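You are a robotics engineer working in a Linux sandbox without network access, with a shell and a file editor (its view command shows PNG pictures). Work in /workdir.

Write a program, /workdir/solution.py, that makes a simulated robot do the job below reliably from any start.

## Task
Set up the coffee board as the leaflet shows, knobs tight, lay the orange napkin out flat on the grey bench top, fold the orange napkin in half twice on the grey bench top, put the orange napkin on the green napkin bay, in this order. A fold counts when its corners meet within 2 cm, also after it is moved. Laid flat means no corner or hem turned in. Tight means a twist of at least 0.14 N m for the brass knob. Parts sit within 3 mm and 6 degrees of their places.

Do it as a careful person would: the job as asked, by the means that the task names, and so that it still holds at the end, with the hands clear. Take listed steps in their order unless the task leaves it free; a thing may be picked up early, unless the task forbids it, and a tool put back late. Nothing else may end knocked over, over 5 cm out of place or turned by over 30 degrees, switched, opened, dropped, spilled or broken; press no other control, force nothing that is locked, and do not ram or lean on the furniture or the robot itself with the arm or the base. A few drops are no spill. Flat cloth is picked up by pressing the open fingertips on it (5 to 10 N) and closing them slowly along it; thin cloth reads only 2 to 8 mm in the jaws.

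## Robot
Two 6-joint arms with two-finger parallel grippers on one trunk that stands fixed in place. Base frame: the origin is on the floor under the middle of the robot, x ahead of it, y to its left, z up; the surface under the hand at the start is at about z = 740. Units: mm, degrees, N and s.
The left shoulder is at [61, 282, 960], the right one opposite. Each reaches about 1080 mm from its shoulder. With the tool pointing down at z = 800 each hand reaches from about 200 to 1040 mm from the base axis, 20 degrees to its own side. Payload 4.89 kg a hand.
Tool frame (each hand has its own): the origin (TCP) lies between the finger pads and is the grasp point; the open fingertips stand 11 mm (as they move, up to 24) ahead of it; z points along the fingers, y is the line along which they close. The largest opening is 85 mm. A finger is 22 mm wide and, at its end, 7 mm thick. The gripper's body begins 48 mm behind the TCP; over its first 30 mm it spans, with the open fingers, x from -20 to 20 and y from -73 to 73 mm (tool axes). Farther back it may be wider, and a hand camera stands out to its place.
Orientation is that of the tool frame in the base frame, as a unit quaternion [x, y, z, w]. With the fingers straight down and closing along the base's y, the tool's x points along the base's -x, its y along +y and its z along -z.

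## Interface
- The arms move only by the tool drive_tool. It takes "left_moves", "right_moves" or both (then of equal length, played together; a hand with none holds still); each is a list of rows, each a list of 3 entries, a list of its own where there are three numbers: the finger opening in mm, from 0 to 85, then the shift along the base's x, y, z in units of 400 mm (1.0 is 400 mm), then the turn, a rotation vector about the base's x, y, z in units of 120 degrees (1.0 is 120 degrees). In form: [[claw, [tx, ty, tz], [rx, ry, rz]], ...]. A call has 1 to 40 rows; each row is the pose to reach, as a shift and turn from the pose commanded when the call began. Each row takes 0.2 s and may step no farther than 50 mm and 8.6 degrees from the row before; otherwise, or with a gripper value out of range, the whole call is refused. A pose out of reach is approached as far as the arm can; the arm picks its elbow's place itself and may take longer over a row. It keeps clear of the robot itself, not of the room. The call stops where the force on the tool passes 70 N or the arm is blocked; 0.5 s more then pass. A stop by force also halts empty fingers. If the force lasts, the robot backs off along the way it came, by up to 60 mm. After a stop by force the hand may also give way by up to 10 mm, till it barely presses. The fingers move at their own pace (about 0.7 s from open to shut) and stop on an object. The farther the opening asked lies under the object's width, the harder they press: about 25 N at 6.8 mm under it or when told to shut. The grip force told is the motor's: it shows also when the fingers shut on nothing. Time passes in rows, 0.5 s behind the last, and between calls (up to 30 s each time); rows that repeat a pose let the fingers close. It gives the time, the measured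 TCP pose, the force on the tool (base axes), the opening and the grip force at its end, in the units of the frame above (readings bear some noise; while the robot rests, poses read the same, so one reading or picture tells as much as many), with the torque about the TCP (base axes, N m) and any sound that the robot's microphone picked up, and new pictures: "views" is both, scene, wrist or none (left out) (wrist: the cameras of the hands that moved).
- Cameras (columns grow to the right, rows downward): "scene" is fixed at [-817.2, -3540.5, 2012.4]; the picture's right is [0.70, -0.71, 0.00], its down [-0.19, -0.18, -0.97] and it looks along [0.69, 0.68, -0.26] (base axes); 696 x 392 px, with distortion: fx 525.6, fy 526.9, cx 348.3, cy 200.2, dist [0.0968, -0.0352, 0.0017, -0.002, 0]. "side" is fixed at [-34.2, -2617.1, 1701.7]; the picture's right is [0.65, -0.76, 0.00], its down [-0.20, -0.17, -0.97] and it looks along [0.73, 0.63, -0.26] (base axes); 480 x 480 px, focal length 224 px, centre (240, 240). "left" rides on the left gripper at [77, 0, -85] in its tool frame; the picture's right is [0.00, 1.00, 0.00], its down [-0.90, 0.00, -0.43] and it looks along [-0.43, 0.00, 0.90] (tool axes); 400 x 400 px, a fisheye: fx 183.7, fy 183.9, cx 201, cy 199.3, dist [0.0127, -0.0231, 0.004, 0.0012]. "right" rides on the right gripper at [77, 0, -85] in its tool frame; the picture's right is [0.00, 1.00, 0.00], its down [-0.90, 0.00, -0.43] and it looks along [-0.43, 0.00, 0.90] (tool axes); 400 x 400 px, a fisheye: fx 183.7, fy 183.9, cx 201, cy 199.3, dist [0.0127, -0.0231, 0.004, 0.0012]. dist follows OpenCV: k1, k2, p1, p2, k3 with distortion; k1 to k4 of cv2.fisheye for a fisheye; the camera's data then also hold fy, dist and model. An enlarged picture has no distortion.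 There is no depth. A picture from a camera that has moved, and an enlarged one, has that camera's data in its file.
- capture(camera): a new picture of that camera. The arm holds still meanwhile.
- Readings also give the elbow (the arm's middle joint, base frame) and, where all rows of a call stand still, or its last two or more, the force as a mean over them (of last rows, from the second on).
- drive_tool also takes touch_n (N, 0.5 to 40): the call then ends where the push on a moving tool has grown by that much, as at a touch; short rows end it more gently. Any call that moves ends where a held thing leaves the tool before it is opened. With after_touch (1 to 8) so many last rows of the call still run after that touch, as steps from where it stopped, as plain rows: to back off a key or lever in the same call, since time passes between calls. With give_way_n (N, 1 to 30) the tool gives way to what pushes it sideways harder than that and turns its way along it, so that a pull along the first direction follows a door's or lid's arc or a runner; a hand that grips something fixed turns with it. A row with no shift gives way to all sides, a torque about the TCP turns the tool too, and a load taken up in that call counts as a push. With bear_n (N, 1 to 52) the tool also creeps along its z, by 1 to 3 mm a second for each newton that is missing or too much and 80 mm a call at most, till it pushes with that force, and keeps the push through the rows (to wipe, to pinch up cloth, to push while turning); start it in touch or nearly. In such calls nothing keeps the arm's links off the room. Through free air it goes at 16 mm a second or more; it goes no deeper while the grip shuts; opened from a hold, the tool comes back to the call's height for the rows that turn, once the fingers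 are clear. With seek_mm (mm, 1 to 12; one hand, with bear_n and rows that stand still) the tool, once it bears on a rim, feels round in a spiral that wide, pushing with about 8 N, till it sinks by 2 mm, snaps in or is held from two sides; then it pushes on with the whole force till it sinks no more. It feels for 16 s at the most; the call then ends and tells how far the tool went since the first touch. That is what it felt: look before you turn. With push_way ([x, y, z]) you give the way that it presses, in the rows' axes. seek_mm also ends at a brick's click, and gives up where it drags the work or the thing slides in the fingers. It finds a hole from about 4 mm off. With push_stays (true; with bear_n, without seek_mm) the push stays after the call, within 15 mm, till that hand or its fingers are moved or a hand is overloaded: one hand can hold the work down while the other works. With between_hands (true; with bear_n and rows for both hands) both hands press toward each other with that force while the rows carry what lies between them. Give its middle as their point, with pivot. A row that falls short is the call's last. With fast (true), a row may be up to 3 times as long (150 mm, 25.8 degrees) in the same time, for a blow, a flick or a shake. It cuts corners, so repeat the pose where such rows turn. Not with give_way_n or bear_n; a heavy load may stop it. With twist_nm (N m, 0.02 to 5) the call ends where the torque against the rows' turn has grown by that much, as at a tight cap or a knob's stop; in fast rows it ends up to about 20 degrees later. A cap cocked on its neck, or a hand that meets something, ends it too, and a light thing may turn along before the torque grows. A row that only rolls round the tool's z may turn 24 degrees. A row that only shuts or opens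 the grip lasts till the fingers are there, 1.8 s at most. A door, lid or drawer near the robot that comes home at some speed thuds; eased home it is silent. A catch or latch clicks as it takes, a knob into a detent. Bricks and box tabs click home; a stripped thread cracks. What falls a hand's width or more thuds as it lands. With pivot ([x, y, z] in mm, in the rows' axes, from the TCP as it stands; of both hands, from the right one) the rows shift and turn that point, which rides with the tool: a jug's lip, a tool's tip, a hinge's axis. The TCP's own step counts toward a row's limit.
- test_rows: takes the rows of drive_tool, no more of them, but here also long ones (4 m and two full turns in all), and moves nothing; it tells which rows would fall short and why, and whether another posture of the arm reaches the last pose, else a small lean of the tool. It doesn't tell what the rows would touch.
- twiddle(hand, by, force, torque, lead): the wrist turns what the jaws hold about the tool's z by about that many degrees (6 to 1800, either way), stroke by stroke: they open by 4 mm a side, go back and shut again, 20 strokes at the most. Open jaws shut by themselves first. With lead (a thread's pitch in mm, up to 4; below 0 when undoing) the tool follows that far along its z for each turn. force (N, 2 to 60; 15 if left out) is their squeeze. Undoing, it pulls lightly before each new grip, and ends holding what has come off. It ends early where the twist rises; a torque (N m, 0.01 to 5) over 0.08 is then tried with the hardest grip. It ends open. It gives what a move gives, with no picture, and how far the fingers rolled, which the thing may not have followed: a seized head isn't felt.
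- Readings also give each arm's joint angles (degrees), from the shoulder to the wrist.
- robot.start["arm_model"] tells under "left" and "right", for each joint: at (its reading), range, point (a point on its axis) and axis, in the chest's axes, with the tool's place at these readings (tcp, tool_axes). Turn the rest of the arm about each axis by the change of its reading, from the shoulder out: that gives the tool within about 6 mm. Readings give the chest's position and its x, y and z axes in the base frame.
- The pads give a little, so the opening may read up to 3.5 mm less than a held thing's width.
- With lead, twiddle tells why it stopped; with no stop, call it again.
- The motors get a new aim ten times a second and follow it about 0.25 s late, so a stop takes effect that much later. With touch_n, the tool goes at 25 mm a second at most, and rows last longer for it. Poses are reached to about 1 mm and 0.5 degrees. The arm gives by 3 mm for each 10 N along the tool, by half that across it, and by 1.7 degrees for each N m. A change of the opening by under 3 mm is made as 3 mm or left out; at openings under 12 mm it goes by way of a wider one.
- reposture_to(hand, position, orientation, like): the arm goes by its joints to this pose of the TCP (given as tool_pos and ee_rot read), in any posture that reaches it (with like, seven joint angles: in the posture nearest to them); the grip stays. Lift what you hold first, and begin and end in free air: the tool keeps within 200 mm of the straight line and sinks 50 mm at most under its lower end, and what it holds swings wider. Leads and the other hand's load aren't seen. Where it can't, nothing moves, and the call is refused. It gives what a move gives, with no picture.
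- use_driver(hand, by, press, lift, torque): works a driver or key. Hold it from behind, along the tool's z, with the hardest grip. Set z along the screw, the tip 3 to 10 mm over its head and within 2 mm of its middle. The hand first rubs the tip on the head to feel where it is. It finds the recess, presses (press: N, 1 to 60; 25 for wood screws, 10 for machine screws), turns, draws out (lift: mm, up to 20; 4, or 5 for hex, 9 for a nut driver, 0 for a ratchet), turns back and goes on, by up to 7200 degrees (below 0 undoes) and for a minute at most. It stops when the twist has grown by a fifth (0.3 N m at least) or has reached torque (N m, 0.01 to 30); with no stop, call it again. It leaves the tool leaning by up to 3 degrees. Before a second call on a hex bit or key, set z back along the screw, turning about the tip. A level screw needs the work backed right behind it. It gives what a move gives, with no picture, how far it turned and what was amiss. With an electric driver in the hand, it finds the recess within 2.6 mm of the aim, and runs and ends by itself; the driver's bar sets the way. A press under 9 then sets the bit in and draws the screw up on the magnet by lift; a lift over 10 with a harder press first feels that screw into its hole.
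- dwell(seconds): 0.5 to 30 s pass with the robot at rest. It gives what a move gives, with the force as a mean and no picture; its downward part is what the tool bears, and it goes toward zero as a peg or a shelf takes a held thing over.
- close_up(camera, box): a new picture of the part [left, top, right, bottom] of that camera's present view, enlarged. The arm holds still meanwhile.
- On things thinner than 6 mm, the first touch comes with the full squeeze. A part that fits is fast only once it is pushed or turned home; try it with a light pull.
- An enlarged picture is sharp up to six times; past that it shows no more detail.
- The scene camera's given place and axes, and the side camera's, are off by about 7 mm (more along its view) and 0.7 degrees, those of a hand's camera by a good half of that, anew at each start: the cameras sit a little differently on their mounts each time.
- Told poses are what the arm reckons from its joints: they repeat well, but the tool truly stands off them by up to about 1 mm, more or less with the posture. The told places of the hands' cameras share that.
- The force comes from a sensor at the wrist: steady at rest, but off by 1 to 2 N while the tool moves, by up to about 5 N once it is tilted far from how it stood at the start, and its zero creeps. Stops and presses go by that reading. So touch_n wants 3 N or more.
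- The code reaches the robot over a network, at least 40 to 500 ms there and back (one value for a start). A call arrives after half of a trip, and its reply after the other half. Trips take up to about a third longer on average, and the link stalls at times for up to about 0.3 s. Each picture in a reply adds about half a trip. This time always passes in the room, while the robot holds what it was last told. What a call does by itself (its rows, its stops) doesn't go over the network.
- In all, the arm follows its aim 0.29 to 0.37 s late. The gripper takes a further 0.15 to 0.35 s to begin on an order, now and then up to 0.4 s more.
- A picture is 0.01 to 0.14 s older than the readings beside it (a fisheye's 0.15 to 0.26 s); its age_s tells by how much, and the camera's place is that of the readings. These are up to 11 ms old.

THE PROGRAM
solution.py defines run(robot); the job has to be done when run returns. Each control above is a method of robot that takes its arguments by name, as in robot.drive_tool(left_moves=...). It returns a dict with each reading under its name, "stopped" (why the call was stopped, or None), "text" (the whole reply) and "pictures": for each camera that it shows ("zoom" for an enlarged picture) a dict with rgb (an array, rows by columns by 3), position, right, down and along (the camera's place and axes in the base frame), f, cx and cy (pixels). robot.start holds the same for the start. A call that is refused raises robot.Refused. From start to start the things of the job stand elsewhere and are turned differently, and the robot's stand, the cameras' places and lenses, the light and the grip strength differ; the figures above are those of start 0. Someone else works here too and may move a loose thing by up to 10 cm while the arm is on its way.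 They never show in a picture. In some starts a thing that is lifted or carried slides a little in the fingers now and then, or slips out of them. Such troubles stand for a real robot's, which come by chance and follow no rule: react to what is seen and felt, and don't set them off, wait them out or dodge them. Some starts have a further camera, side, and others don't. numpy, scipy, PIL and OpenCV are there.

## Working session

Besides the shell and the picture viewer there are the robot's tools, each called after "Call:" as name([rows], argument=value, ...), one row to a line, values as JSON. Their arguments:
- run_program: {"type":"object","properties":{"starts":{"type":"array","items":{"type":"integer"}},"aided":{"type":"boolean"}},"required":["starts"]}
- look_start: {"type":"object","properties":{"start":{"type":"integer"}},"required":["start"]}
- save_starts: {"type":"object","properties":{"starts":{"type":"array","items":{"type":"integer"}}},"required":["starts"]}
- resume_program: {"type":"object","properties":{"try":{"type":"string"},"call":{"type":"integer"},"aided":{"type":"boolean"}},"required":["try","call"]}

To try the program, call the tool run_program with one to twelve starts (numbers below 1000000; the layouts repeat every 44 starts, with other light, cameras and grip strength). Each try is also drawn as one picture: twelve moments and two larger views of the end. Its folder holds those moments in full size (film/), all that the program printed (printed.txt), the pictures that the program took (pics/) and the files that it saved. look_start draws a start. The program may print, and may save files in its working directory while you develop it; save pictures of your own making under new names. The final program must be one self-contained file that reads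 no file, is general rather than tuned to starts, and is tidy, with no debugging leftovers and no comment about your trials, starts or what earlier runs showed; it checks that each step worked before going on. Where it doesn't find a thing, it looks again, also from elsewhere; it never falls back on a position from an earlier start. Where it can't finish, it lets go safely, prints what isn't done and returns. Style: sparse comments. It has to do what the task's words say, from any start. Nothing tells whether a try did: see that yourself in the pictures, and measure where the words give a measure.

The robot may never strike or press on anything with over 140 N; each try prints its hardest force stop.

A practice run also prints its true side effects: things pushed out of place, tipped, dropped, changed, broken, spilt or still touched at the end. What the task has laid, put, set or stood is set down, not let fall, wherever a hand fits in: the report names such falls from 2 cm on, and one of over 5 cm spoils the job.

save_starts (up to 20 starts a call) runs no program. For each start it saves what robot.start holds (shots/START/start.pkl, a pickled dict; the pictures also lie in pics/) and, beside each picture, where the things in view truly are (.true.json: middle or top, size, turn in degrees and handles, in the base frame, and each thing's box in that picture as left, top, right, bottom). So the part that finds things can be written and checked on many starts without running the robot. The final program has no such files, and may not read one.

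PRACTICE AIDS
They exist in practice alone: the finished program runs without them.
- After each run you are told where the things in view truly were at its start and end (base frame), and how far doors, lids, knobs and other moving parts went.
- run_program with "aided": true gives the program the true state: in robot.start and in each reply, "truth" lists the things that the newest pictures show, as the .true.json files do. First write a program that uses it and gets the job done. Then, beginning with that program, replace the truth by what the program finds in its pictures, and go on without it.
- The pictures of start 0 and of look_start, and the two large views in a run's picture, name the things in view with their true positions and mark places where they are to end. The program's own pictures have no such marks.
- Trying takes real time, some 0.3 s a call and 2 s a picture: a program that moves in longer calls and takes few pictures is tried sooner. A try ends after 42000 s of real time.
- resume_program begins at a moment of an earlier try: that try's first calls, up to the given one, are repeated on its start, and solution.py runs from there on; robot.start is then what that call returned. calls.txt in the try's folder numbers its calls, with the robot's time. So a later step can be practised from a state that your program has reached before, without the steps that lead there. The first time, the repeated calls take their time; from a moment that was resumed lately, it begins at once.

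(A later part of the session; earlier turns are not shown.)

```bash
cd /workdir && cat src/g_board.py src/j_job.py
```

```text
# ---------------------------------------------------------------- handling rigid parts

SLANTS = (0, 8, -8, 15, -15, 22, -22)


def clearing(kind):
    """The opening with which the fingers pass the thing."""
    return min(85.0, kind.width + 14)


def holds(hand, kind):
    return hand.claw < kind.width and abs(hand.width - kind.width + 1.0) < 3.5


def tool(hand):
    return Place(hand.pos, hand.rot)


def grip_point(scene, kind, place, turn):
    inset = min(15.0, (kind.height - kind.depth) / 2)
    pos = place.world(kind.aside + (kind.depth + inset) * UP) - frame(*turn).apply((tip(kind.width) - inset) * UP)
    lean, floor = np.radians(abs(turn[1])), BENCH + 1.5
    if place.lean > 12 and kind.upright is not BRIDGE:
        # Beside a fallen thing, the fingertips must stay above the board and the napkin.
        board, reach = scene.one(BOARD).gaps(pos)[0], kind.width / 2 + 22
        if board.min() < reach * (kind.width > 30 and lean < 0.1):
            floor = BENCH + (9.5 if board[:4].min() > reach else 16.8)
        if (norm((scene.cloth - pos)[:, :2]) < reach).any():
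            floor = max(floor, kind.hull(place)[:, 2].min() + 5)
    return at(pos, max(pos[2], floor + tip(kind.width) * np.cos(lean) + 11 * np.sin(lean)))


def grips(scene, hand, thing, place, tilts=(0,), spare=12):
    """The ways in which the hand can hold the thing at this place, as (cost, side, turn, tilt against its axis)."""
    kind, ways = thing.kind, []
    facing = place.yaw if kind.period or place.lean < 1 else heading(place.axis)
    for side, flip, tilt in itertools.product(kind.sides or range(0, 180, 15), (0, 180), tilts):
        yaw = wrap(facing + side + flip)
        turn, askew = (yaw, wrap(tilt + place.tilt(yaw))), abs(place.axis @ way(yaw + 90))
        if kind.upright is BRIDGE and askew > 0.1 and not tilt:
            turn, askew = turn_of(place.rot * frame(side + flip)), 0.0
        pos = grip_point(scene, kind, place, turn)
        if askew < (0.4 if kind.width < 60 else 0.1) and abs(turn[1]) < 53 and hand.reaches(pos, turn, spare) and hand.reaches(pos + 70 * UP, turn, 1):
            cost = scene.crowding(body(hand, pos, turn, clearing(kind)), [thing])
            cost += sum(norm(wrap(np.subtract(turn[:2], miss[:2]))) < 12 for miss in thing.missed if place is thing.place)
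            if cost < np.inf:
                ways.append((cost + abs(turn[1]) / 150 + (yaw / 600) ** 2 + 20 * askew ** 2, side + flip, turn, tilt))
    return ways


def pairing(kind, takes, puts):
    """The cheapest way to take and put with one grip, as (cost, turn to take, turn to put)."""
    pairs = [(take[0] + put[0], take[2], put[2]) for take in takes for put in puts
             if take[3] == put[3] and (not kind.period or abs(wrap(take[1] - put[1], kind.period)) < 1)]
    return min(pairs, default=(np.inf,))


def free_spots(scene, thing, hand, yaw):
    """Bare spots of the bench where the hand could stand the thing, the near and roomy first."""
    spots = Grid((scene.front + 50, -300), (900, 760), 20).points(BENCH).reshape(-1, 3)
    room = scene.room_for(thing, spots, yaw)
    order = np.argsort(norm(spots - thing.place.pos) / 25 - np.minimum(room, 50))
    return [spots[k] for k in order if room[k] > 6 and hand.reaches(spots[k] + 100 * UP, (0, 0), 30)]


def cheapest(options):
    best = min(options, key=lambda option: option[0], default=[np.inf])
    return best[1:] if best[0] < np.inf else None


def route(scene, thing, goal):
    """The grips, hand and place for the next leg; a thing beyond one hand's reach goes by a free spot on the bench."""
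    kind, hands, tilts = thing.kind, scene.bot.hands, (0, 15, -15, 30, -30, 42, -42)
    puts = {hand: grips(scene, hand, thing, goal, spare=25) for hand in hands}
    options = [(*pairing(kind, grips(scene, hand, thing, thing.place), puts[hand]), hand, goal) for hand in hands]
    for hand in hands if min(option[0] for option in options) > 1.6 else ():
        takes = grips(scene, hand, thing, thing.place, tilts)
        leaning, tried = {take[3] for take in sorted(takes)[:8]}, []
        if takes and kind is not KNOB:
            cost, *turns = pairing(kind, takes, grips(scene, hand, thing, goal, tilts[1:5], 25))
            options.append((cost + 1.0, *turns, hand, goal))
        for spot in free_spots(scene, thing, hand, goal.yaw) if takes else ():
            rest = Place(spot, goal.yaw)
            if len(tried) < 5 and all(norm(spot - other) > 35 for other in tried):
                onward = min(pairing(kind, grips(scene, last, thing, rest, spare=25), puts[last])[0] for last in hands)
                if onward < np.inf:
                    cost, *turns = pairing(kind, takes, grips(scene, hand, thing, rest, leaning))
                    options.append((cost + onward + (2.5 if kind is POST else 0.6), *turns, hand, rest))
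                    tried.append(spot)
    return cheapest(options)


def righting(scene, thing, goal):
    """The grips, hand and place that stand a fallen thing up, or else lay it where that can be done."""
    kind, options = thing.kind, []
    standing, lying = (np.outer((1, -1), tilts).ravel() for tilts in ((15, 30, 38, 45, 52), (70, 90, 110, 133)))
    for hand in scene.bot.hands:
        takes, spots = grips(scene, hand, thing, thing.place, [0, *standing, *lying]), []
        for spot in free_spots(scene, thing, hand, goal.yaw) if takes else ():
            spots += [spot] * (len(spots) < 6 and all(norm(spot - other) > 70 for other in spots))
        rests = [(0, Place(spot, goal.yaw)) for spot in spots] + [(-2, goal)] * (kind is POST)
        for spot, yaw, lean in itertools.product(spots, (90, -90), kind.upright.leans[1:2]):
            rest = Place(spot, yaw) * resting(kind, lean)
            if scene.room(kind.hull(rest), [thing]).min() > 5:
                rests += [(3 + min(grips(scene, hand, thing, rest, standing), default=[np.inf])[0], rest)]
        for extra, rest in rests:
            cost, *turns = pairing(kind, takes, grips(scene, hand, thing, rest, {take[3] for take in takes}, 25))
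            options.append((cost + extra + norm(rest.pos - thing.place.pos) / 1500, *turns, hand, rest))
    return cheapest(options)


def lower(hand, goal, turn, step=5.0, touch=5.0):
    """Down to the goal, ending early at a touch; tells how much of the way is left."""
    if "left the tool" in (hand.go((goal, turn), step=step, touch_n=touch)["stopped"] or ""):
        raise Trouble("the held thing slipped out")
    return hand.pos[2] - goal[2]


def take(scene, hand, thing, turn):
    """Looks at the thing from just above, grips and lifts it; False where it has to be planned anew."""
    kind = thing.kind
    pos, rise = grip_point(scene, kind, thing.place, turn), kind.height - kind.depth + 32
    back = -frame(*turn).apply(UP) if turn[2:] or kind is BRIDGE_END else UP
    travel(scene, hand, pos + rise * back, turn, 85)
    place = pinpoint(hand, kind, thing.place, 8, True)
    if place is None:
        refind(scene, thing)
        return False
    log(' seen', kind.name, place.pos, 'moved', place.pos - thing.place.pos, versus(scene.bot, kind.name, place))  #dev
    turned = wrap(place.yaw - thing.place.yaw) if kind.period else 0.0
    moved, thing.place = norm(place.pos - thing.place.pos), place
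    if moved > 4 or abs(turned) > 8:
        return False
    turn = (turn[0] + turned, *turn[1:])
    pos = grip_point(scene, kind, place, turn)
    guarded(hand.go((pos + (rise - 22) * back, turn, clearing(kind)), (None,), (None,)))
    if lower(hand, pos, turn) < 2.5:
        hand.grip(max(kind.width - 8, 0))
    log(' gripped', kind.name, hand.width, hand.pos - pos, hand.force, scene.bot.now[hand.name + '_grasp_force'])  #dev
    if not holds(hand, kind):
        thing.missed.append(turn)
        withdraw(hand, kind)
        return False
    thing.held = tool(hand).inverse() * place
    axis, centred = thing.held.axis, thing.held.pos - thing.held.world(kind.aside) * [0, 1, 0]
    thing.gripped = thing.held = Place(centred, Rot.from_rotvec(np.cross(axis, axis * [1, 0, 1])) * thing.held.rot)
    guarded(hand.go((hand.pos + 28 * UP,), step=10))
    return True


def withdraw(hand, kind):
    hand.grip(clearing(kind))
    guarded(hand.go((hand.pos + (kind.height - kind.depth + 32) * UP,), (None, None, 85), (None,), (None,), step=20))


def check_hold(hand, thing):
    """Measures how the thing sits in the fingers now, for it may have slid down in them."""
    kind, first, last = thing.kind, tool(hand) * thing.gripped, tool(hand) * thing.held
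    if not holds(hand, kind):
        raise Trouble(f"the {kind.name} slipped out")
    view = close_up(hand, np.r_[kind.hull(last, 6), kind.hull(last) - 12 * UP, kind.hull(last) + 4 * UP])
    starts = [Place(first.pos - by * UP, first.rot) for by in range(-9 * (kind is POST), 19, 3)] + [last]
    slack, axes = [0.7, 0.5, 1.2, 1, 1.2, 3 * (kind is MUG)], tool(hand)
    if kind is LID:
        # Held by its short knob, it tips between the pads where its plug meets the rim.
        slack, axes = [0.15, 0.3, 1.2, 0.3, 2.5, 0], tool(hand) * Place((tip(kind.width) - 5) * UP)
        starts += [axes * Place(np.zeros(3), Rot.from_euler("y", by, degrees=True)) * axes.inverse() * last for by in (-9, -5, 5, 9)]
    places = [fit(kind.edges, start, [view], slack, (2, 1.2, 0.7, 0.5), axes) for start in starts]
    thing.place = max(places, key=lambda place: support(kind.edges, place, view) - norm(place.pos - last.pos) / 200)
    keep('held_' + kind.name.replace(' ', '_'), view, (thing.place.pos, thing.place.rot.as_quat()))  #dev
    log(' held', kind.name, hand.width, 'change', thing.place.pos - first.pos, (thing.place.rot * first.rot.inv()).as_rotvec(degrees=True), support(kind.edges, thing.place, view), versus(hand.bot, kind.name, thing.place))  #dev
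    thing.held = tool(hand).inverse() * thing.place


def aim(thing, goal, yaw):
    """The tool pose, near this yaw, that brings the held thing level onto the goal."""
    axis = thing.held.rot.apply(UP)
    tilt = wrap(np.degrees(np.arctan2(-axis[0], -axis[2])) + goal.tilt(yaw))
    if thing.kind.period:
        yaw += wrap(goal.yaw - Place(np.zeros(3), frame(yaw, tilt) * thing.held.rot).yaw, thing.kind.period)
    return goal.pos - frame(yaw, tilt).apply(thing.held.pos), (yaw, tilt)


def hover(scene, hand, thing, goal, yaw, height):
    pos, turn = aim(thing, goal, yaw)
    travel(scene, hand, pos + height * UP, turn, load=thing)
    check_hold(hand, thing)


def descend(hand, thing, goal, entry):
    """Lets the held thing down until it bears; tells how far above the goal it then stands."""
    pos, turn = aim(thing, goal, hand.turn[0])
    level = max(hand.pos[2] + 3, pos[2] + entry + 3)
    guarded(hand.go((at(hand.pos, level),), (at(pos, level), turn), (None,)))
    if level < pos[2] + entry + 6 or lower(hand, pos + (entry + 4) * UP, turn) < 2:
        for _ in range(3):
            if entry and norm((hand.pos - pos)[:2]) > 0.25:
                hand.shift(at(pos - hand.pos, 0), 2)
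        lower(hand, pos - 5 * UP, turn, 0.8 if entry in range(1, 20) else 1.5, 3.5)
    if hand.pos[2] - pos[2] > entry + 2 or thing.kind is LID:
        check_hold(hand, thing)
    thing.place = tool(hand) * thing.held
    log(' down', thing.kind.name, thing.place.pos - goal.pos, hand.force, versus(hand.bot, thing.kind.name, thing.place))  #dev
    return thing.place.pos[2] - goal.pos[2]


def hemmed_in(hand):
    """Whether the held thing meets a wall on either side, as it does in its socket."""
    across, forces = hand.rot.apply([0, 1, 0]), []
    hand.shift(3 * UP, 2)
    for by in (2, -4, 2):
        hand.shift(by * across, 3)
        hand.shift([0, 0, 0], 2)
        forces.append(hand.force @ across)
    hand.shift(-2 * UP, 2)
    log(' hemmed', np.array(forces))  #dev
    return abs(forces[1] - forces[0]) > 2


def set_down(scene, hand, thing, rest, yaw):
    """Stands the held thing on a bare spot of the bench."""
    for _ in range(4):
        hover(scene, hand, thing, rest, yaw, 40)
        scene.note_cloth(picture(hand))
        if scene.room_for(thing, rest.pos, rest.yaw) > 0:
            if descend(hand, thing, rest, 0) < 3:
                if rest.lean < 1:
                    thing.kind, thing.place = thing.kind.upright, Place(at(thing.place.pos, BENCH), thing.place.yaw)
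                return withdraw(hand, thing.kind)
            scene.cloth = np.r_[scene.cloth, [rest.pos]]
        rest, yaw = next_spot(scene, hand, thing), hand.turn[0]
    raise Lost(f"there is no bare spot for the {thing.kind.name}")


def next_spot(scene, hand, thing):
    for spot in free_spots(scene, thing, hand, thing.place.yaw):
        rest = Place(spot, thing.place.yaw)
        pos, turn = aim(thing, rest, hand.turn[0])
        if hand.reaches(pos, turn) and scene.crowding(body(hand, pos, turn, clearing(thing.kind)), [thing]) < 1:
            return rest
    raise Lost(f"there is no bare spot for the {thing.kind.name}")


def check_board(scene, hand):
    """Where the board lies as seen from the hand's present pose."""
    board = scene.one(BOARD)
    view = close_up(hand, board.place.world(dots((-15, 200), (-105, 105), 16)))
    place = fit(BOARD.edges, board.place, [view], doubt(BOARD, 2, 1, 1, 0.2), (5, 3, 2, 1.2, 0.8, 0.5))
    keep('board', view, (place.pos, place.rot.as_quat()))  #dev
    log(' board', place.pos - board.place.pos, place.yaw - board.place.yaw, place.lean, support(BOARD.edges, place, view))  #dev
    if support(BOARD.edges, place, view) < 0.35:
        return None
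    place = Place(at(place.pos, BENCH), place.yaw)
    if norm(place.pos - board.place.pos) > 1.5:
        scene.move_board(place)
    return place


def offset_of(hand, edges, place):
    """How far a part that is to take another stands off its place on the board."""
    points = place.world(np.concatenate([edge(place.local(hand.pos)) for edge in edges])[:, 0])
    view = close_up(hand, points[:, None] + ring(np.zeros(3), 12, 4))
    starts = [Place(place.pos + shift, place.rot) for shift in (np.zeros(3), *ring(np.zeros(3), 1.8, 6))]
    found = max((fit(edges, start, [view], [1.5, 1.5, 0, 0, 0, 0], (1.5, 1, 0.7, 0.5)) for start in starts),
                key=lambda found: support(edges, found, view) - norm(found.pos - place.pos) / 40)
    keep('guide', view, (found.pos, found.rot.as_quat()))  #dev
    log(' guide', found.pos - place.pos, support(edges, found, view))  #dev
    return (found.pos - place.pos) * (support(edges, found, view) > 0.5)


def insert(scene, hand, thing, seat, yaw, entry, guide):
    """Carries the held thing over its seat and feels for the way in; tells whether it went home."""
    kind = thing.kind
    pecks = sorted(dots(range(-3, 4), range(-2, 3), 0), key=lambda peck: np.hypot(peck[0], 1.6 * peck[1]))
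    for attempt in range(4):
        hover(scene, hand, thing, scene.one(BOARD).place * seat, yaw, entry + 32)
        board, yaw = check_board(scene, hand), hand.turn[0]
        if board is None:
            return False
        goal = board * seat
        if guide is not None:
            goal.pos += offset_of(hand, STUD if guide.kind is POST else guide.kind.edges, board * guide.seat)
        for peck in [pecks[max(attempt - 1, 0)]] if kind is KNOB else pecks[:11 + 8 * attempt]:
            nudge = spin(yaw).apply(peck) * (0.8 if kind in (POST, LID) else 1.3)
            left = descend(hand, thing, Place(goal.pos + nudge, goal.rot), entry)
            if kind is LID and thing.place.lean > 3.5:
                continue
            if left < np.clip(entry / 2 - 1.5, 2, 10) and (kind is not POST or hemmed_in(hand)):
                log(' in', kind.name, attempt, peck)  #dev
                return True
            if not entry / 2 < left < entry + 3:
                break
        if kind is KNOB:
            # It may have caught the thread, and would then pull the post out.
            guarded(hand.go((None, (yaw + 60, hand.turn[1]))))
        if abs(hand.turn[1]) > 35:
            break
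    return False


def screw_down(hand):
    """Turns a knob that sits on its stud until it is tight."""
    for _ in range(7):
        reply = hand.bot.call("twiddle", hand=hand.name, by=1800, force=20, torque=0.2, lead=1.0)
        hand.claw, hand.turn[0] = hand.width, heading(hand.rot.apply([-1, 0, 0]))
        log(' twiddle', reply['stopped'], reply.get('fingers rolled'), hand.pos, reply.get('sound'))  #dev
        said = reply["stopped"] or ""
        twist = re.search(r"about (\d+\.\d+) N m", said)
        if "torque asked for" in said or twist and float(twist[1]) > 0.165:
            return
        if "nothing" in said:
            raise Trouble("the knob came off its stud")
    print("Not confirmed: one knob did not reach the full twist.")


def sits_right(scene, hand, thing, goal):
    """Looks at a part that has been let go, if need be from more sides; a cocked lid can seem level from one."""
    kind, proofs = thing.kind, 0
    thing.place = goal
    for swing in (0, 80, -160):
        if swing:
            turn = (hand.turn[0] + swing, 0)
            travel(scene, hand, within_reach(hand, goal.pos + (kind.height + 70) * UP, turn), turn, 85)
        place = pinpoint(hand, kind, goal, 5, True)
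        if place is not None:
            log(' after', kind.name, place.pos - goal.pos, wrap(place.yaw - goal.yaw, kind.period or 1), versus(scene.bot, kind.name, goal))  #dev
            thing.place = place
            proofs += norm(place.pos - goal.pos) < 2.6 and abs(wrap(place.yaw - goal.yaw, kind.period or 1)) < 5 and place.lean < 4
            if proofs > (kind is LID):
                return True
            if place.lean > 7:
                break
    return False


def relocate(scene, thing, rests):
    """Stands a thing on the handiest of these places; one that comes to lie otherwise meanwhile is left to the caller."""
    kind, lying, tilts = thing.kind.upright, thing.kind, SLANTS if thing.kind is BRIDGE_END else (0, 15, 30)
    for _ in range(6):
        if thing.kind is not lying:
            return
        takes = {hand: grips(scene, hand, thing, thing.place, tilts) for hand in scene.bot.hands}
        plan = cheapest([(*pairing(kind, takes[hand], grips(scene, hand, thing, rest, tilts)), hand, rest)
                         for hand in scene.bot.hands for rest in rests])
        if plan is None:
            break
        taking, putting, hand, rest = plan
        try:
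            park(scene, hand.other)
            if take(scene, hand, thing, taking):
                thing.home = thing.home or thing.place
                set_down(scene, hand, thing, rest, putting[0])
                thing.place = pinpoint(hand, kind, thing.place, 8, True) or thing.place
                log('relocated', kind.name, thing.place.pos, thing.place.yaw, 'for', rest.pos, rest.yaw, 'from', thing.home.pos, thing.home.yaw)  #dev
                if norm(thing.place.pos - rest.pos) < 15:
                    return
        except Trouble:
            log(' trouble', why())  #dev
            make_safe(scene, hand, thing, rest)
    raise Lost(f"the {kind.name} could not be moved")


def make_room(scene, thing):
    """Stands the nearest loose part farther off, so that the fingers can get at the thing; the bridge itself is lifted out by an end."""
    hull, fast = thing.kind.hull(thing.place), [BOARD, LEAFLET, POST] + [HOLDER] * (thing.kind is POST)
    loose = [other for other in scene.things if other is not thing and other.seat is None
             and other.kind not in fast and other.gaps(hull)[0].min() < 50]
    if thing.kind.upright is BRIDGE:
        kind, thing.kind = thing.kind, BRIDGE_END
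        ends = [thing.place * Place(np.zeros(3), by) for by in (0, 180)]
        end = cheapest([(grip[0], end) for end in ends for hand in scene.bot.hands for grip in grips(scene, hand, thing, end, SLANTS)])
        thing.kind, thing.place, loose = (BRIDGE_END, end[0], [thing]) if end else (kind, thing.place, loose)
    if not loose:
        raise Lost(f"neither hand can get at the {thing.kind.name}")
    other = min(loose, key=lambda other: other.gaps(hull)[0].min() - other.kind.height / 4)
    spots = [[spot for spot in free_spots(scene, other, hand, other.place.yaw) if norm(spot - hull).min() > 110] for hand in scene.bot.hands]
    log('make room', other.kind.name)  #dev
    relocate(scene, other, [Place(spot, other.place.yaw) for own in spots for spot in own[:12:3]])


def install(scene, thing, seat, entry, guide=None, final=None):
    """Brings one part to its seat on the board; entry is how deep it goes in, guide the part that takes it."""
    kind, hand, upset = thing.kind.upright, scene.bot.left, False
    for _ in range(14):
        try:
            goal = scene.one(BOARD).place * seat
            if upset and make_safe(scene, hand, thing, goal) and kind is not KNOB:
                thing.seat = seat
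                return
            upset = False
            plan = (righting if thing.kind is not kind or thing.place.lean > 12 else route)(scene, thing, goal)
            if plan is None:
                make_room(scene, thing)
                continue
            taking, putting, hand, rest = plan
            log('route', kind.name, hand.name, np.array(taking), np.array(putting), 'relay' if rest is not goal else '', rest.pos, round(rest.lean))  #dev
            park(scene, hand.other)
            if not take(scene, hand, thing, taking):
                continue
            if rest is not goal:
                set_down(scene, hand, thing, rest, putting[0])
            elif not insert(scene, hand, thing, seat, putting[0], entry, guide):
                set_down(scene, hand, thing, next_spot(scene, hand, thing), hand.turn[0])
                recheck_board(scene, hand)
            else:
                if kind is KNOB:
                    screw_down(hand)
                withdraw(hand, kind)
                board = check_board(scene, hand) or scene.one(BOARD).place
                if sits_right(scene, hand, thing, board * (final or seat)) or kind is KNOB:
                    thing.seat = final or seat
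                    return
        except Trouble:
            log(' trouble', why(), hand.width, hand.pos, [x for x in true(scene.bot, {v: k for k, v in _NM.items()}[kind.name])])  #dev
            upset = True
    raise Lost(f"the {kind.name} could not be put in its place")


def make_safe(scene, hand, thing, goal):
    """After a mishap: stands down what the hand still holds and gets clear; tells whether the thing fell into its place."""
    hand.turn[0] = heading(hand.rot.apply([0, 1, 0])) - 90
    if thing.held is not None and holds(hand, thing.kind):
        thing.place = tool(hand) * thing.held
        set_down(scene, hand, thing, next_spot(scene, hand, thing), hand.turn[0])
    else:
        back = at(thing.place.pos - hand.pos, 0)
        astray = hand.claw < thing.kind.width and norm(back) > 25
        withdraw(hand, thing.kind)
        if norm((hand.pos - goal.pos)[:2]) < 25 and thing.kind is thing.kind.upright:
            return sits_right(scene, hand, thing, goal)
        if astray:
            thing.place = Place(at(hand.pos + unit(back) * min(norm(back) / 2, 120), BENCH))
            refind(scene, thing)
    return False


def recheck_board(scene, hand):
    """Finds the board anew, and moves its parts along with it."""
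    board = scene.one(BOARD)
    look_over(scene, hand, board.place.pos - [60, 0, 0])
    chart = Chart(picture(hand), Grid.around(board.place.pos, 380, 2.0))
    _, guess = chart.search(BOARD, Grid.around(board.place.pos, 120, 3.0), yaws=board.place.yaw + np.arange(-12, 13, 3.0))[0]
    view = close_up(hand, np.r_[BOARD.hull(guess, 15), BOARD.hull(board.place)])
    places = [fit(BOARD.edges, start, [view], doubt(BOARD, 6), (7, 5, 3, 2, 1.2, 0.8)) for start in (guess, board.place)]
    place = max(places, key=lambda place: support(BOARD.edges, place, view))
    log(' recheck', guess.pos - board.place.pos, place.pos - board.place.pos, place.yaw - board.place.yaw, support(BOARD.edges, place, view))  #dev
    if support(BOARD.edges, place, view) > 0.4:
        scene.move_board(place)


def set_up_board(scene):
    """The leaflet's steps: posts, mug, bridge, knobs, dripper, filter, the three pots, the lid."""
    def seat(xy, z):
        return Place(at(xy, z))

    posts = sorted(scene.all(POST), key=lambda post: -post.place.pos[1])
    for post, socket in zip(posts, SOCKETS):
        install(scene, post, seat(socket, 8), 19)
    install(scene, scene.one(MUG), seat(WELLS["mug"], 8), 8)
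    install(scene, scene.one(BRIDGE), seat(WELLS["mug"], 118), 20)
    for knob, post, socket in zip(scene.all(KNOB), posts, SOCKETS):
        install(scene, knob, seat(socket, 134.4), 4, post, seat(socket, 128))
    install(scene, scene.one(DRIPPER), seat(WELLS["mug"], 116.5), 12, scene.one(BRIDGE))
    install(scene, scene.one(FILTER), seat(WELLS["mug"], 136), 42)
    for kind in (SUGAR, MILK, GLASS):
        install(scene, scene.one(kind), seat(WELLS[kind.name], 8), 8)
    install(scene, scene.one(LID), seat(WELLS["sugar pot"], 41.7), 7, scene.one(SUGAR))


# ---------------------------------------------------------------- the whole job

def clear_bench(scene):
    """Sets the post holder aside if it stands where the napkin is to lie."""
    holder, line = scene.one(HOLDER), scene.front + 350
    follow_holder(scene)
    scene.note_cloth(picture(scene.bot.right))
    depth = np.ptp(holder.place.world(HOLDER.shell)[:, 0]) / 2
    if holder.place.pos[0] - depth < line:
        spots = [at((line + depth + 10, holder.place.pos[1] - by), BENCH) for by in range(0, 250, 50)]
        relocate(scene, holder, [Place(spot, holder.place.yaw) for spot in spots if scene.room_for(holder, spot, holder.place.yaw) > 15])


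def let_go(scene):
    """Lowers whatever a hand still holds until it bears, opens the hand and takes it up."""
    for hand in scene.bot.hands:
        if hand.claw <= hand.width - 0.7 and hand.pos[2] < 1150:
            hand.go((at(hand.pos, BENCH + 30),), step=5, touch_n=5)
        hand.grip(min(hand.width + 16, 85))
        hand.go((at(hand.pos, max(hand.pos[2], 1000)),), (None, (0, 0), 85), step=20)


def tidy_up(scene):
    for holder in [holder for holder in scene.all(HOLDER) if holder.home is not None]:
        relocate(scene, holder, [holder.home])
    for hand in scene.bot.hands:
        park(scene, hand)


def carry_out(scene, job, *steps):
    """Does the steps of one part of the job; if it cannot, it says so."""
    try:
        for step in steps:
            step(scene)
            log('DONE', step.__name__, scene.bot.now['time'])  #dev
            step is set_up_board and board_done(scene)  #dev
    except (Trouble, Lost, ValueError, IndexError, cv2.error) as reason:
        log('TROUBLE', repr(reason), '' if isinstance(reason, (Trouble, Lost)) else traceback.format_exc()[-900:])  #dev
        print(f"Not done: {job} ({reason}).")
        return False
    return True


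def run(robot):
    scene = Scene(Bot(robot))
    napkin = "laying the napkin flat, folding it twice and putting it on its bay"
    if not (carry_out(scene, f"setting up the coffee board, {napkin}", survey, set_up_board)
            and carry_out(scene, napkin, clear_bench, fold_and_stow)):
        carry_out(scene, "letting go", let_go)
    if not carry_out(scene, "tidying up", tidy_up):
        carry_out(scene, "letting go", let_go)
```

```bash
cd /workdir && cat src/h_cloth.py
```

```text
# ---------------------------------------------------------------- seeing cloth

SIDE = 272.0
QUARTERS = np.array([(-1, 1, 0), (1, 1, 0), (1, -1, 0), (-1, -1, 0)], float)  # near left, far left, far right, near right


def largest(mask):
    labels, count = ndimage.label(ndimage.binary_opening(mask))
    return ndimage.binary_fill_holes(labels == np.bincount(labels[labels > 0]).argmax()) if count else labels > 0


class Sheet:
    """The napkin as some pictures show it, laid out on the level that it lies on."""

    def __init__(self, scene, views, centre, reach=330, board=None):
        self.views, self.grid = views, Grid.around(centre, reach, 1.5)
        self.level = BENCH + (12 if board else 2)
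        points = self.grid.points(self.level)
        ground = np.abs(board.place.local(points) - BAY)[..., :2].max(-1) < 88 if board else points[..., 0] > scene.front + 5
        seen = [scene.open_to(view, points, [board]) & ground for view in views]
        self.masks = [largest(known & (likeness(view.tones(points), "orange") > 0.9)) for view, known in zip(views, seen)]
        self.mask = largest(np.any(self.masks, 0) & np.all([mask | ~known for mask, known in zip(self.masks, seen)], 0))
        self.share = self.mask.sum() * (self.grid.pitch / SIDE) ** 2
        if self.share < 0.04:
            raise Trouble("the napkin is not where it was")
        fringe = ndimage.binary_dilation(self.mask, iterations=2)
        self.overhangs, self.cut = (fringe & ~ground).sum() > 10, (fringe & ground & ~np.any(seen, 0)).sum() > 10
        self.depths = ndimage.distance_transform_edt(self.mask) * self.grid.pitch
        self.middle = at(points[self.mask].mean(0), BENCH)
        cells = max(cv2.findContours(self.mask.astype(np.uint8), cv2.RETR_EXTERNAL, cv2.CHAIN_APPROX_NONE)[0], key=len)[:, 0]
        line = self.grid.place(ndimage.gaussian_filter1d(cells[:, ::-1].astype(float), 1.0, 0, mode="wrap"), BENCH)
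        run = np.cumsum(norm(line - np.roll(line, 1, 0)))
        line = np.column_stack([np.interp(np.arange(0, run[-1], 2.0), run, c, period=run[-1]) for c in line.T])
        self.outline = line if np.cross(line, np.roll(line, -1, 0))[:, 2].sum() > 0 else line[::-1]
        centre, size, angle = cv2.minAreaRect(line[:, :2].astype(np.float32))
        self.place = Place(at(centre, BENCH), wrap(angle, 90))
        self.size = np.array(size[::-1] if round((angle - self.place.yaw) / 90) % 2 else size)

    def depth(self, points):
        """How far points lie inside the outline."""
        return self.grid.read(self.depths, np.reshape(points, (-1, 3)))

    def angles(self, span):
        """The outline's inner angle at each of its points, between its neighbours this far away."""
        ahead, behind = (np.roll(self.outline, by, 0) - self.outline for by in (-span // 2, span // 2))
        return (heading(behind.T) - heading(ahead.T)) % 360

    def tips(self):
        """Where on the outline it comes to a point, and at what angle."""
        angles = (self.angles(16) + self.angles(40)) / 2
        index = np.flatnonzero((angles < 150) & (angles <= ndimage.minimum_filter1d(angles, 25, mode="wrap")))
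        return index, angles[index]

    def corner(self, guess, outward):
        """The farthest point of the cloth in that direction near the guess; two pictures give its height."""
        found = []
        for view, mask in zip(self.views, self.masks):
            points = self.grid.place(np.argwhere(mask), self.level)
            points = points[norm((points - guess)[:, :2]) < 50]
            if len(points):
                far = points @ outward
                point = points[far > far.max() - 1.5].mean(0) + 0.7 * outward
                if view.shows(ring(point, 7, 8)).all():
                    found.append((point, (view.eye - point) / (view.eye[2] - self.level)))
        if not found:
            raise Trouble("a corner of the napkin is hidden")
        (a, up_a), (b, up_b) = found[0], found[-1]
        rise = np.clip((a - b) @ (up_b - up_a) / ((up_b - up_a) @ (up_b - up_a) + 1e-3), -1, 25)
        return (a + b + rise * (up_a + up_b)) / 2

    def corners(self):
        outwards = unit(self.place.rot.apply(QUARTERS))
        return np.array([self.corner(self.outline[(self.outline @ outward).argmax()], outward) for outward in outwards])

    def chamfers(self):
        """How far each corner falls short of the point where its two hems would meet."""
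        shorts = []
        for outward in unit(self.place.rot.apply(QUARTERS)):
            line = np.roll(self.outline, -(self.outline @ outward).argmax(), 0)
            hems = line[9:24], line[-24:-9]
            normals = [np.cross(hem[-1] - hem[0], UP)[:2] for hem in hems]
            meeting = np.linalg.lstsq(normals, [normal @ hem.mean(0)[:2] for normal, hem in zip(normals, hems)], rcond=0.05)[0]
            shorts.append((meeting - line[0, :2]) @ outward[:2])
        return np.array(shorts)

    def squareness(self):
        """The shortest side, and the bluntest corner's angle."""
        index = (self.outline @ self.place.rot.apply(QUARTERS).T).argmax(0)
        corners = self.outline[index]
        return norm(corners - np.roll(corners, 1, 0)).min(), self.angles(30)[index].max()


def gape(view, corner, bearing):
    """How far apart the layers' corners lie in a close view from outside, in which each hem shows as a dark line."""
    points = Grid.around(corner, 60, 0.25).points(corner[2])
    lines = 1.7 * ndimage.gaussian_laplace(np.log(view.rgb[..., 0] + 10), 1.3)
    tones = ndimage.gaussian_filter(view.tones(points), (1, 1, 0))
    cloth = largest(view.shows(points) & (tones[..., 1] > 0.3) & (tones[..., 1] + tones[..., 2] > -0.15))
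    top = largest(ndimage.binary_erosion(cloth & (view.sample(view.project(points), lines) < 0.02), iterations=2))
    if not top.any():
        raise Trouble("the napkin's corners are hidden")
    tips = np.array([points[layer][(points[layer] @ way(bearing + by)).argmax()] + blur * way(bearing)
                     for layer, by, blur in ((cloth, -25, 0), (cloth, 0, 0), (cloth, 25, 0), (top, 0, 1.5))])
    gape.last = cloth, top, tips  #dev
    gaped(view, bearing, norm(tips[:, None] - tips).max())  #dev
    return norm(tips[:, None] - tips).max()


# ---------------------------------------------------------------- moving the hands on cloth

def fingertips(point, height=0.0, opening=0.0):
    """The TCP that puts the upright fingertips this high over a point of the bench."""
    return at(point, BENCH + height + tip(opening))


def bulk(hand, pos, turn, opening=0.0):
    """The hand, wrist and forearm as balls (x, y, z, radius)."""
    rot, half = frame(*turn), opening / 2
    balls = np.array([(0, 0, 10, 14 + half), (0, 0, -35, 36 + half), (0, 39 + half / 4, -62, 27), (0, -39 - half / 4, -62, 27),
                      (-35, 0, -100, 28), (45, 0, -100, 28), (80, 0, -100, 26), (0, 0, -150, 48), (0, 0, -hand.length, 64)], float)
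    balls[:, :3] = rot.apply(balls[:, :3]) + pos
    joint = hand.posture(pos, rot)[3]
    back = unit(hand.base + 450 * UP - joint)
    arm = [(*point, 62) for point in ((joint + balls[-1, :3]) / 2, joint, joint + 110 * back, joint + 220 * back)]
    return np.r_[balls, arm]


def hands_apart(poses, opening):
    """The gap between the two arms in these poses."""
    a, b = (bulk(hand, pos, turn, opening) for hand, (pos, turn) in poses.items())
    return (norm(a[:, None, :3] - b[:, :3]) - a[:, None, 3] - b[:, 3]).min()


def arm_room(scene, hand, pos, turn):
    """The gap between the wrist or forearm and the nearest thing."""
    balls = bulk(hand, pos, turn)[7:]
    return min((np.hypot(*np.maximum(thing.gaps(balls[:, :3]), 0)) - balls[:, 3:]).min() for thing in scene.things)


def move(stops, step=48.0):
    """Takes one hand or both through their stops, and makes sure that they got there."""
    hand, options = next(iter(stops)), dict(step=step, on_cloth=True)
    guarded(hand.bot.together(*map(stops.get, hand.bot.hands), **options) if len(stops) == 2 else hand.go(*stops[hand], **options))
    for hand, own in stops.items():
        goals = [stop[0] for stop in own if stop[0] is not None]
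        if goals and norm(hand.pos - goals[-1]) > 12:
            log('SHORT', hand.name, hand.pos, goals[-1], hand.turn, hand.bot.now[hand.name + '_joint angles'])  #dev
            raise Trouble(f"the {hand.name} hand did not get to its place")


def bring(scene, poses, opening):
    """Brings one hand or both to poses (position, turn); an idle hand makes way."""
    for hand in [hand for hand in poses if hand.other not in poses and hand.other.claw > 0]:
        if abs(hand.other.pos[1] - poses[hand][0][1]) < 400 or abs(hand.other.pos[1] - hand.pos[1]) < 250:
            park(scene, hand.other)
    move({hand: way_to(scene, hand, pos, turn, opening) for hand, (pos, turn) in poses.items()})


def clings(hand):
    """Whether cloth hangs from the open fingers: it then shows under the same fingertip whichever way the hand faces."""
    under = np.array([dots((-10, 0, 10), side * np.array([30, 42, 54]), z) for side in (1, -1) for z in (30, 45, 60)])
    shares = []
    for yaw in (140, 70, 0):
        move({hand: [(None, (yaw * hand.side, 0)), (None,), (None,)]})
        tones = picture(hand).tones(tool(hand).world(under.reshape(2, -1, 3)))
        shares.append(((likeness(tones, "orange") > 0.9) & (tones[..., 1] + tones[..., 2] > -0.15)).mean(1))
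    log('   clings', hand.name, np.array(shares).T.ravel())  #dev
    return np.min(shares, 0).max() > 0.2


def unsnag(scene, hand):
    """Trails the clinging napkin on the bench, and draws the finger out lengthwise while the other hand holds it."""
    outward, inward = np.array([0, hand.side, 0]), -90 * hand.side
    scene.napkin = spot = workplace(scene) - [0, 70, 0] - 55 * outward
    park(scene, hand.other)
    move({hand: [(within_reach(hand, fingertips(spot + by * outward, height), (inward, 0)), (inward, 0), 0)
                 for by, height in ((-115, 380), (-115, 250), (145, 25))]}, step=30)
    held(scene, 'trailed')  #dev
    pinch(scene, {hand.other: (spot, -inward)}, 56)
    hand.go((spot + 140 * (outward + UP), (inward, 45), 30), (spot + 300 * (outward + UP),), step=10)
    held(scene, 'pulled')  #dev
    move({hand.other: [(None, None, 40)] + [(None,)] * 4})
    stand_up(scene.bot.hands)


def look(scene, reach=240):
    """Finds the napkin on the bench, with one camera on either side above it."""
    spots = [(scene.front + 170, scene.one(BOARD).place.pos[1] + y) for y in (-400, -650, -150, 100)]
    for _ in range(8):
        centre = at(scene.napkin, BENCH)
        above = at(np.maximum(centre + [20, 0, 0], [scene.front + 100, -np.inf, 0]), 1040)
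        bring(scene, {hand: (within_reach(hand, above + [0, 150 * hand.side, 0], (0, 0)), (0, 0)) for hand in scene.bot.hands}, 85)
        try:
            sheet = Sheet(scene, [close_up(hand, ring(centre, reach)) for hand in scene.bot.hands], centre, reach + 90)
        except Trouble:
            sheet = None
        lying = sheet and np.all(sheet.masks, 0).sum() > 0.7 * np.any(sheet.masks, 0).sum()
        snagged = [hand for hand in scene.bot.hands if not lying and clings(hand)]
        if snagged:
            unsnag(scene, snagged[0])
        elif sheet:
            scene.napkin = sheet.middle
            if not sheet.cut or reach > 300:
                return sheet
        elif reach > 300:
            scene.napkin, spots = spots[0], spots[1:] + spots[:1]
        reach = min(reach + 110, 320)
    raise Lost("the napkin is not to be found on the bench")


def touch_down(scene, pins, opening, height=50, level=0.0):
    """Stands the fingertips just over the cloth; pins gives each hand its point and yaw."""
    bring(scene, {hand: (fingertips(point, level + height), (yaw, 0)) for hand, (point, yaw) in pins.items()}, opening)
    move({hand: [(fingertips(point, level + 3, opening),), (None,)] for hand, (point, _) in pins.items()}, step=20)


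def bear(paths, force):
    """Presses down along paths of (opening, level shift, turn)."""
    for hand, rows in paths.items():
        hand.claw, hand.turn[0] = float(rows[-1][0]), hand.turn[0] + rows[-1][2]
    moves = {hand.name + "_moves": [[float(claw), list(at(shift, 0) / 400), [0, 0, turn / 120]] for claw, shift, turn in rows]
             for hand, rows in paths.items()}
    guarded(hand.bot.call("drive_tool", **moves, bear_n=force))


def lift_off(hands, height=60):
    move({hand: [(hand.pos + 14 * UP,), (hand.pos + height * UP,)] for hand in hands}, step=15)


def ramp(count):
    """Shares of a move in so many steps, with a rest before and after."""
    count = int(np.clip(np.ceil(count), 1, 35))
    return np.r_[0, 0, 0, np.arange(1, count + 1) / count, 1, 1]


def slide(scene, sheet, centre, goal, turn=0.0):
    """Presses on the napkin and takes it along: its point centre goes to the goal, and it turns about it."""
    def moved(points, share):
        return centre + (goal - centre) * share + spin(turn * share).apply(points - centre)

    centre, goal, best = at(centre, BENCH), at(goal, BENCH), (-np.inf,)
    spots = sheet.grid.points(BENCH)[::5, ::5][sheet.mask[::5, ::5]]
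    lead = (spots - sheet.middle) @ (goal - centre) / (norm(goal - centre) + 3 * abs(turn) + 1e-6)
    room = np.min([thing.gaps(spots)[0].min(-1) for thing in scene.things], 0)
    for yaw in np.arange(-75, 91, 15.0):
        firm = np.min([sheet.depth(spots + by * way(yaw + 90)) for by in (-44, 44)], 0)
        merit = 4 * np.minimum(firm, 24) + 5 * np.minimum(room, 70) + 0.3 * lead - 0.2 * norm(spots - sheet.middle)
        merit -= abs(yaw + turn / 2) / 30 + 5 * np.maximum(scene.front + 22 + 44 * abs(way(yaw + turn)[1]) - moved(spots, 1)[:, 0], 0)
        best = max(best, (merit.max(), yaw, merit.argmax()))
    yaw, spot = best[1], spots[best[2]]
    poses = [(fingertips(moved(spot, share), 3, 80), (yaw + turn * share, 0)) for share in np.linspace(0, 1, 12)]
    hand = max(scene.bot.hands, key=lambda hand: min(hand.posture(pos, frame(*lean))[0] for pos, lean in poses))
    blocked = np.isinf([scene.crowding(body(hand, *pose, 80)) for pose in poses])
    if blocked.any():
        if not blocked[0]:
            pinch(scene, {hand: (spot, yaw)}, 56)
        raise Trouble("the napkin has to be lifted past something")
    touch_down(scene, {hand: (spot, yaw)}, 80, 75)
    count = int(norm(goal - centre) / 330) + 1
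    for part in range(count):
        shares = (part + ramp(max(norm(moved(spot, 1) - spot) / 10, abs(turn) / 6) / count)) / count
        bear({hand: [(80, moved(spot, share) - moved(spot, shares[0]), turn * (share - shares[0])) for share in shares]}, 4)
    lift_off([hand])
    scene.napkin, scene.hems = moved(sheet.middle, 1), scene.hems + turn


def pull(scene, paths, turns):
    """Both hands press on the napkin and take two of its points along their paths, turning as they go."""
    hands = scene.bot.hands
    touch_down(scene, {hand: (path[0], -turns[-1] / 2) for hand, path in zip(hands, paths)}, 16)
    bear({hand: [(16, point - path[0], turn) for point, turn in zip(path, turns)] for hand, path in zip(hands, paths)}, 5)
    log('  pull', turns[-1], [hand.force for hand in hands])  #dev
    lift_off(hands)


def wipe_hem(scene, sheet):
    """Slides the near hem over the bench's edge and back, which unrolls whatever is tucked under it."""
    hand, centre = scene.bot.right, sheet.place.pos
    for lead, goal in ((-25, scene.front + sheet.size[0] / 2 - 65), (sheet.size[0] / 2 - 55, workplace(scene)[0])):
        shift = np.array([goal - centre[0], 0, 0])
        touch_down(scene, {hand: (centre + [lead, 0, 0], 0)}, 80)
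        bear({hand: [(80, s * shift, 0) for s in ramp(norm(shift) / 11)]}, 4)
        lift_off([hand])
        scene.napkin = centre = centre + shift


def has_cloth(hand):
    return hand.claw == 0 and 0.7 < hand.width < 14


def check_cloth(hands):
    if not all(map(has_cloth, hands)):
        raise Trouble("the napkin slipped out of the fingers")


def pinch(scene, nips, opening, level=0.0):
    """Gathers the cloth under the fingertips; where there is room the inner finger stays, so as not to pull against the other hand."""
    inward = {hand: way(yaw - 90 * hand.side) for hand, (_, yaw) in nips.items()}
    creep = (len(nips) - 1) / 2
    while creep > 0 and hands_apart({hand: (fingertips(point + creep * opening * inward[hand]), (yaw, 0))
                                     for hand, (point, yaw) in nips.items()}, 0) < 0:
        creep -= 0.0625
    touch_down(scene, nips, opening, level=level)
    claws = [opening] * 5 + list(range(opening - 4, 2, -4)) + [0] * 4
    bear({hand: [(claw, inward[hand] * (opening - claw) * creep, 0) for claw in claws] for hand in nips}, 7)
    move({hand: [(hand.pos + 14 * UP,), (None,)] for hand in nips}, step=7)
    log('  pinch', opening, creep, [(hand.name, hand.width, hand.force[1]) for hand in nips])  #dev


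def tauten(bot, most):
    """Draws the hands apart until the cloth between them is tight; tells how far they went in all."""
    across, before = unit(at(bot.left.pos - bot.right.pos, 0)), norm(bot.left.pos - bot.right.pos)
    steps = np.linspace(0, most / 2, int(np.clip(most / 4, 2, 40)) + 1)[1:]
    bot.call("drive_tool", **{hand.name + "_moves": [[0, list(across * hand.side * step / 400), [0, 0, 0]] for step in steps]
                              for hand in bot.hands}, touch_n=3)
    log('  taut', before, norm(bot.left.pos - bot.right.pos), [(hand.width, hand.force[1]) for hand in bot.hands])  #dev
    return norm(bot.left.pos - bot.right.pos) - before


def carry(bot, stops, step=35.0):
    """Moves the cloth between the upright hands through stops (x, y, fingertip height), turning it to face ahead."""
    across, middle = at(bot.left.pos - bot.right.pos, 0), (bot.left.pos + bot.right.pos) / 2
    now, paths = np.r_[middle - fingertips((0, 0)), heading(across) - 90], {hand: [] for hand in bot.hands}
    first = now[3]
    for stop in stops:
        goal = np.r_[stop, 0]
        for state in np.linspace(now, goal, int(abs(now[3]) / 12) + 2)[1:]:
            for hand in bot.hands:
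                point = at(state, 0) + hand.side * norm(across) / 2 * way(state[3] + 90)
                paths[hand].append((fingertips(point, state[2]), (hand.turn[0] + state[3] - first, 0)))
        now = goal
    move({hand: path + [(None,)] for hand, path in paths.items()}, step=step)


def slip_out(hand, opened):
    """Opens the fingers to this stop, and draws them lengthwise from under the cloth."""
    move({hand: [opened] + [(None,)] * 3})
    move({hand: [(hand.pos - hand.rot.apply(50 * UP),)]}, step=12)


def stand_up(hands):
    move({hand: [(at(hand.pos, max(hand.pos[2], 900)),), (at(hand.pos, max(hand.pos[2], 960)), (0, 0, 0))] for hand in hands})


# ---------------------------------------------------------------- gripping cloth by its faces

def sidelong(hand, point, height, flip=0.0, opening=0.0):
    """The stop that puts the lower pad's tip there, the hand lying along the bench's edge; flip 1 turns it over."""
    across = np.interp(point[1] * hand.side, (-190, -90), (1, 0))  # reaching across, the wrist nears the bench and its stop
    turn = (-hand.side * (76 + 28 * flip), 54 - 5 * across, -hand.side * (90 + (165 - 12 * across) * flip))
    below = frame(*turn[:2]).apply([opening / 2, 0, tip(opening)])
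    return at(point, BENCH + height) - below, turn, opening


def scoop(scene, corners, depth):
    """Takes corners that hang over the bench's front edge between the pads; tells where the pads' tips are."""
    tips = {hand: np.array([scene.front - 13, corner[1] - hand.side * depth, BENCH]) for hand, corner in corners.items()}
    clear = {hand: point + [0, hand.side * (depth + 25), 0] for hand, point in tips.items()}
    halfway = {hand: (at(point + [20, 45 * hand.side, 0], 900), (-41 * hand.side, 25, -45 * hand.side)) for hand, point in clear.items()}
    bring(scene, halfway, 78)
    move({hand: [sidelong(hand, point, 50, 0, 78), (None,)] for hand, point in clear.items()}, step=40)
    move({hand: [sidelong(hand, clear[hand], -44, 0, 78), sidelong(hand, point, -44, 0, 78), (None,)]
          for hand, point in tips.items()}, step=15)
    move({hand: [sidelong(hand, point, 0, 0, 78), (None,)] +
          [sidelong(hand, point, 2, 0, opening) for opening in (64, 50, 37, 24, 12, 0, 0, 0, 0)]
          for hand, point in tips.items()}, step=8)
    log('  scoop', [(hand.width, hand.force) for hand in tips])  #dev
    if not all(map(has_cloth, tips)):
        move({hand: [sidelong(hand, point, 0, 0, 78)] * 4 + [sidelong(hand, point, -30, 0, 78)] for hand, point in tips.items()}, step=15)
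        raise Trouble("a corner of the napkin missed the pads")
    return tips
```

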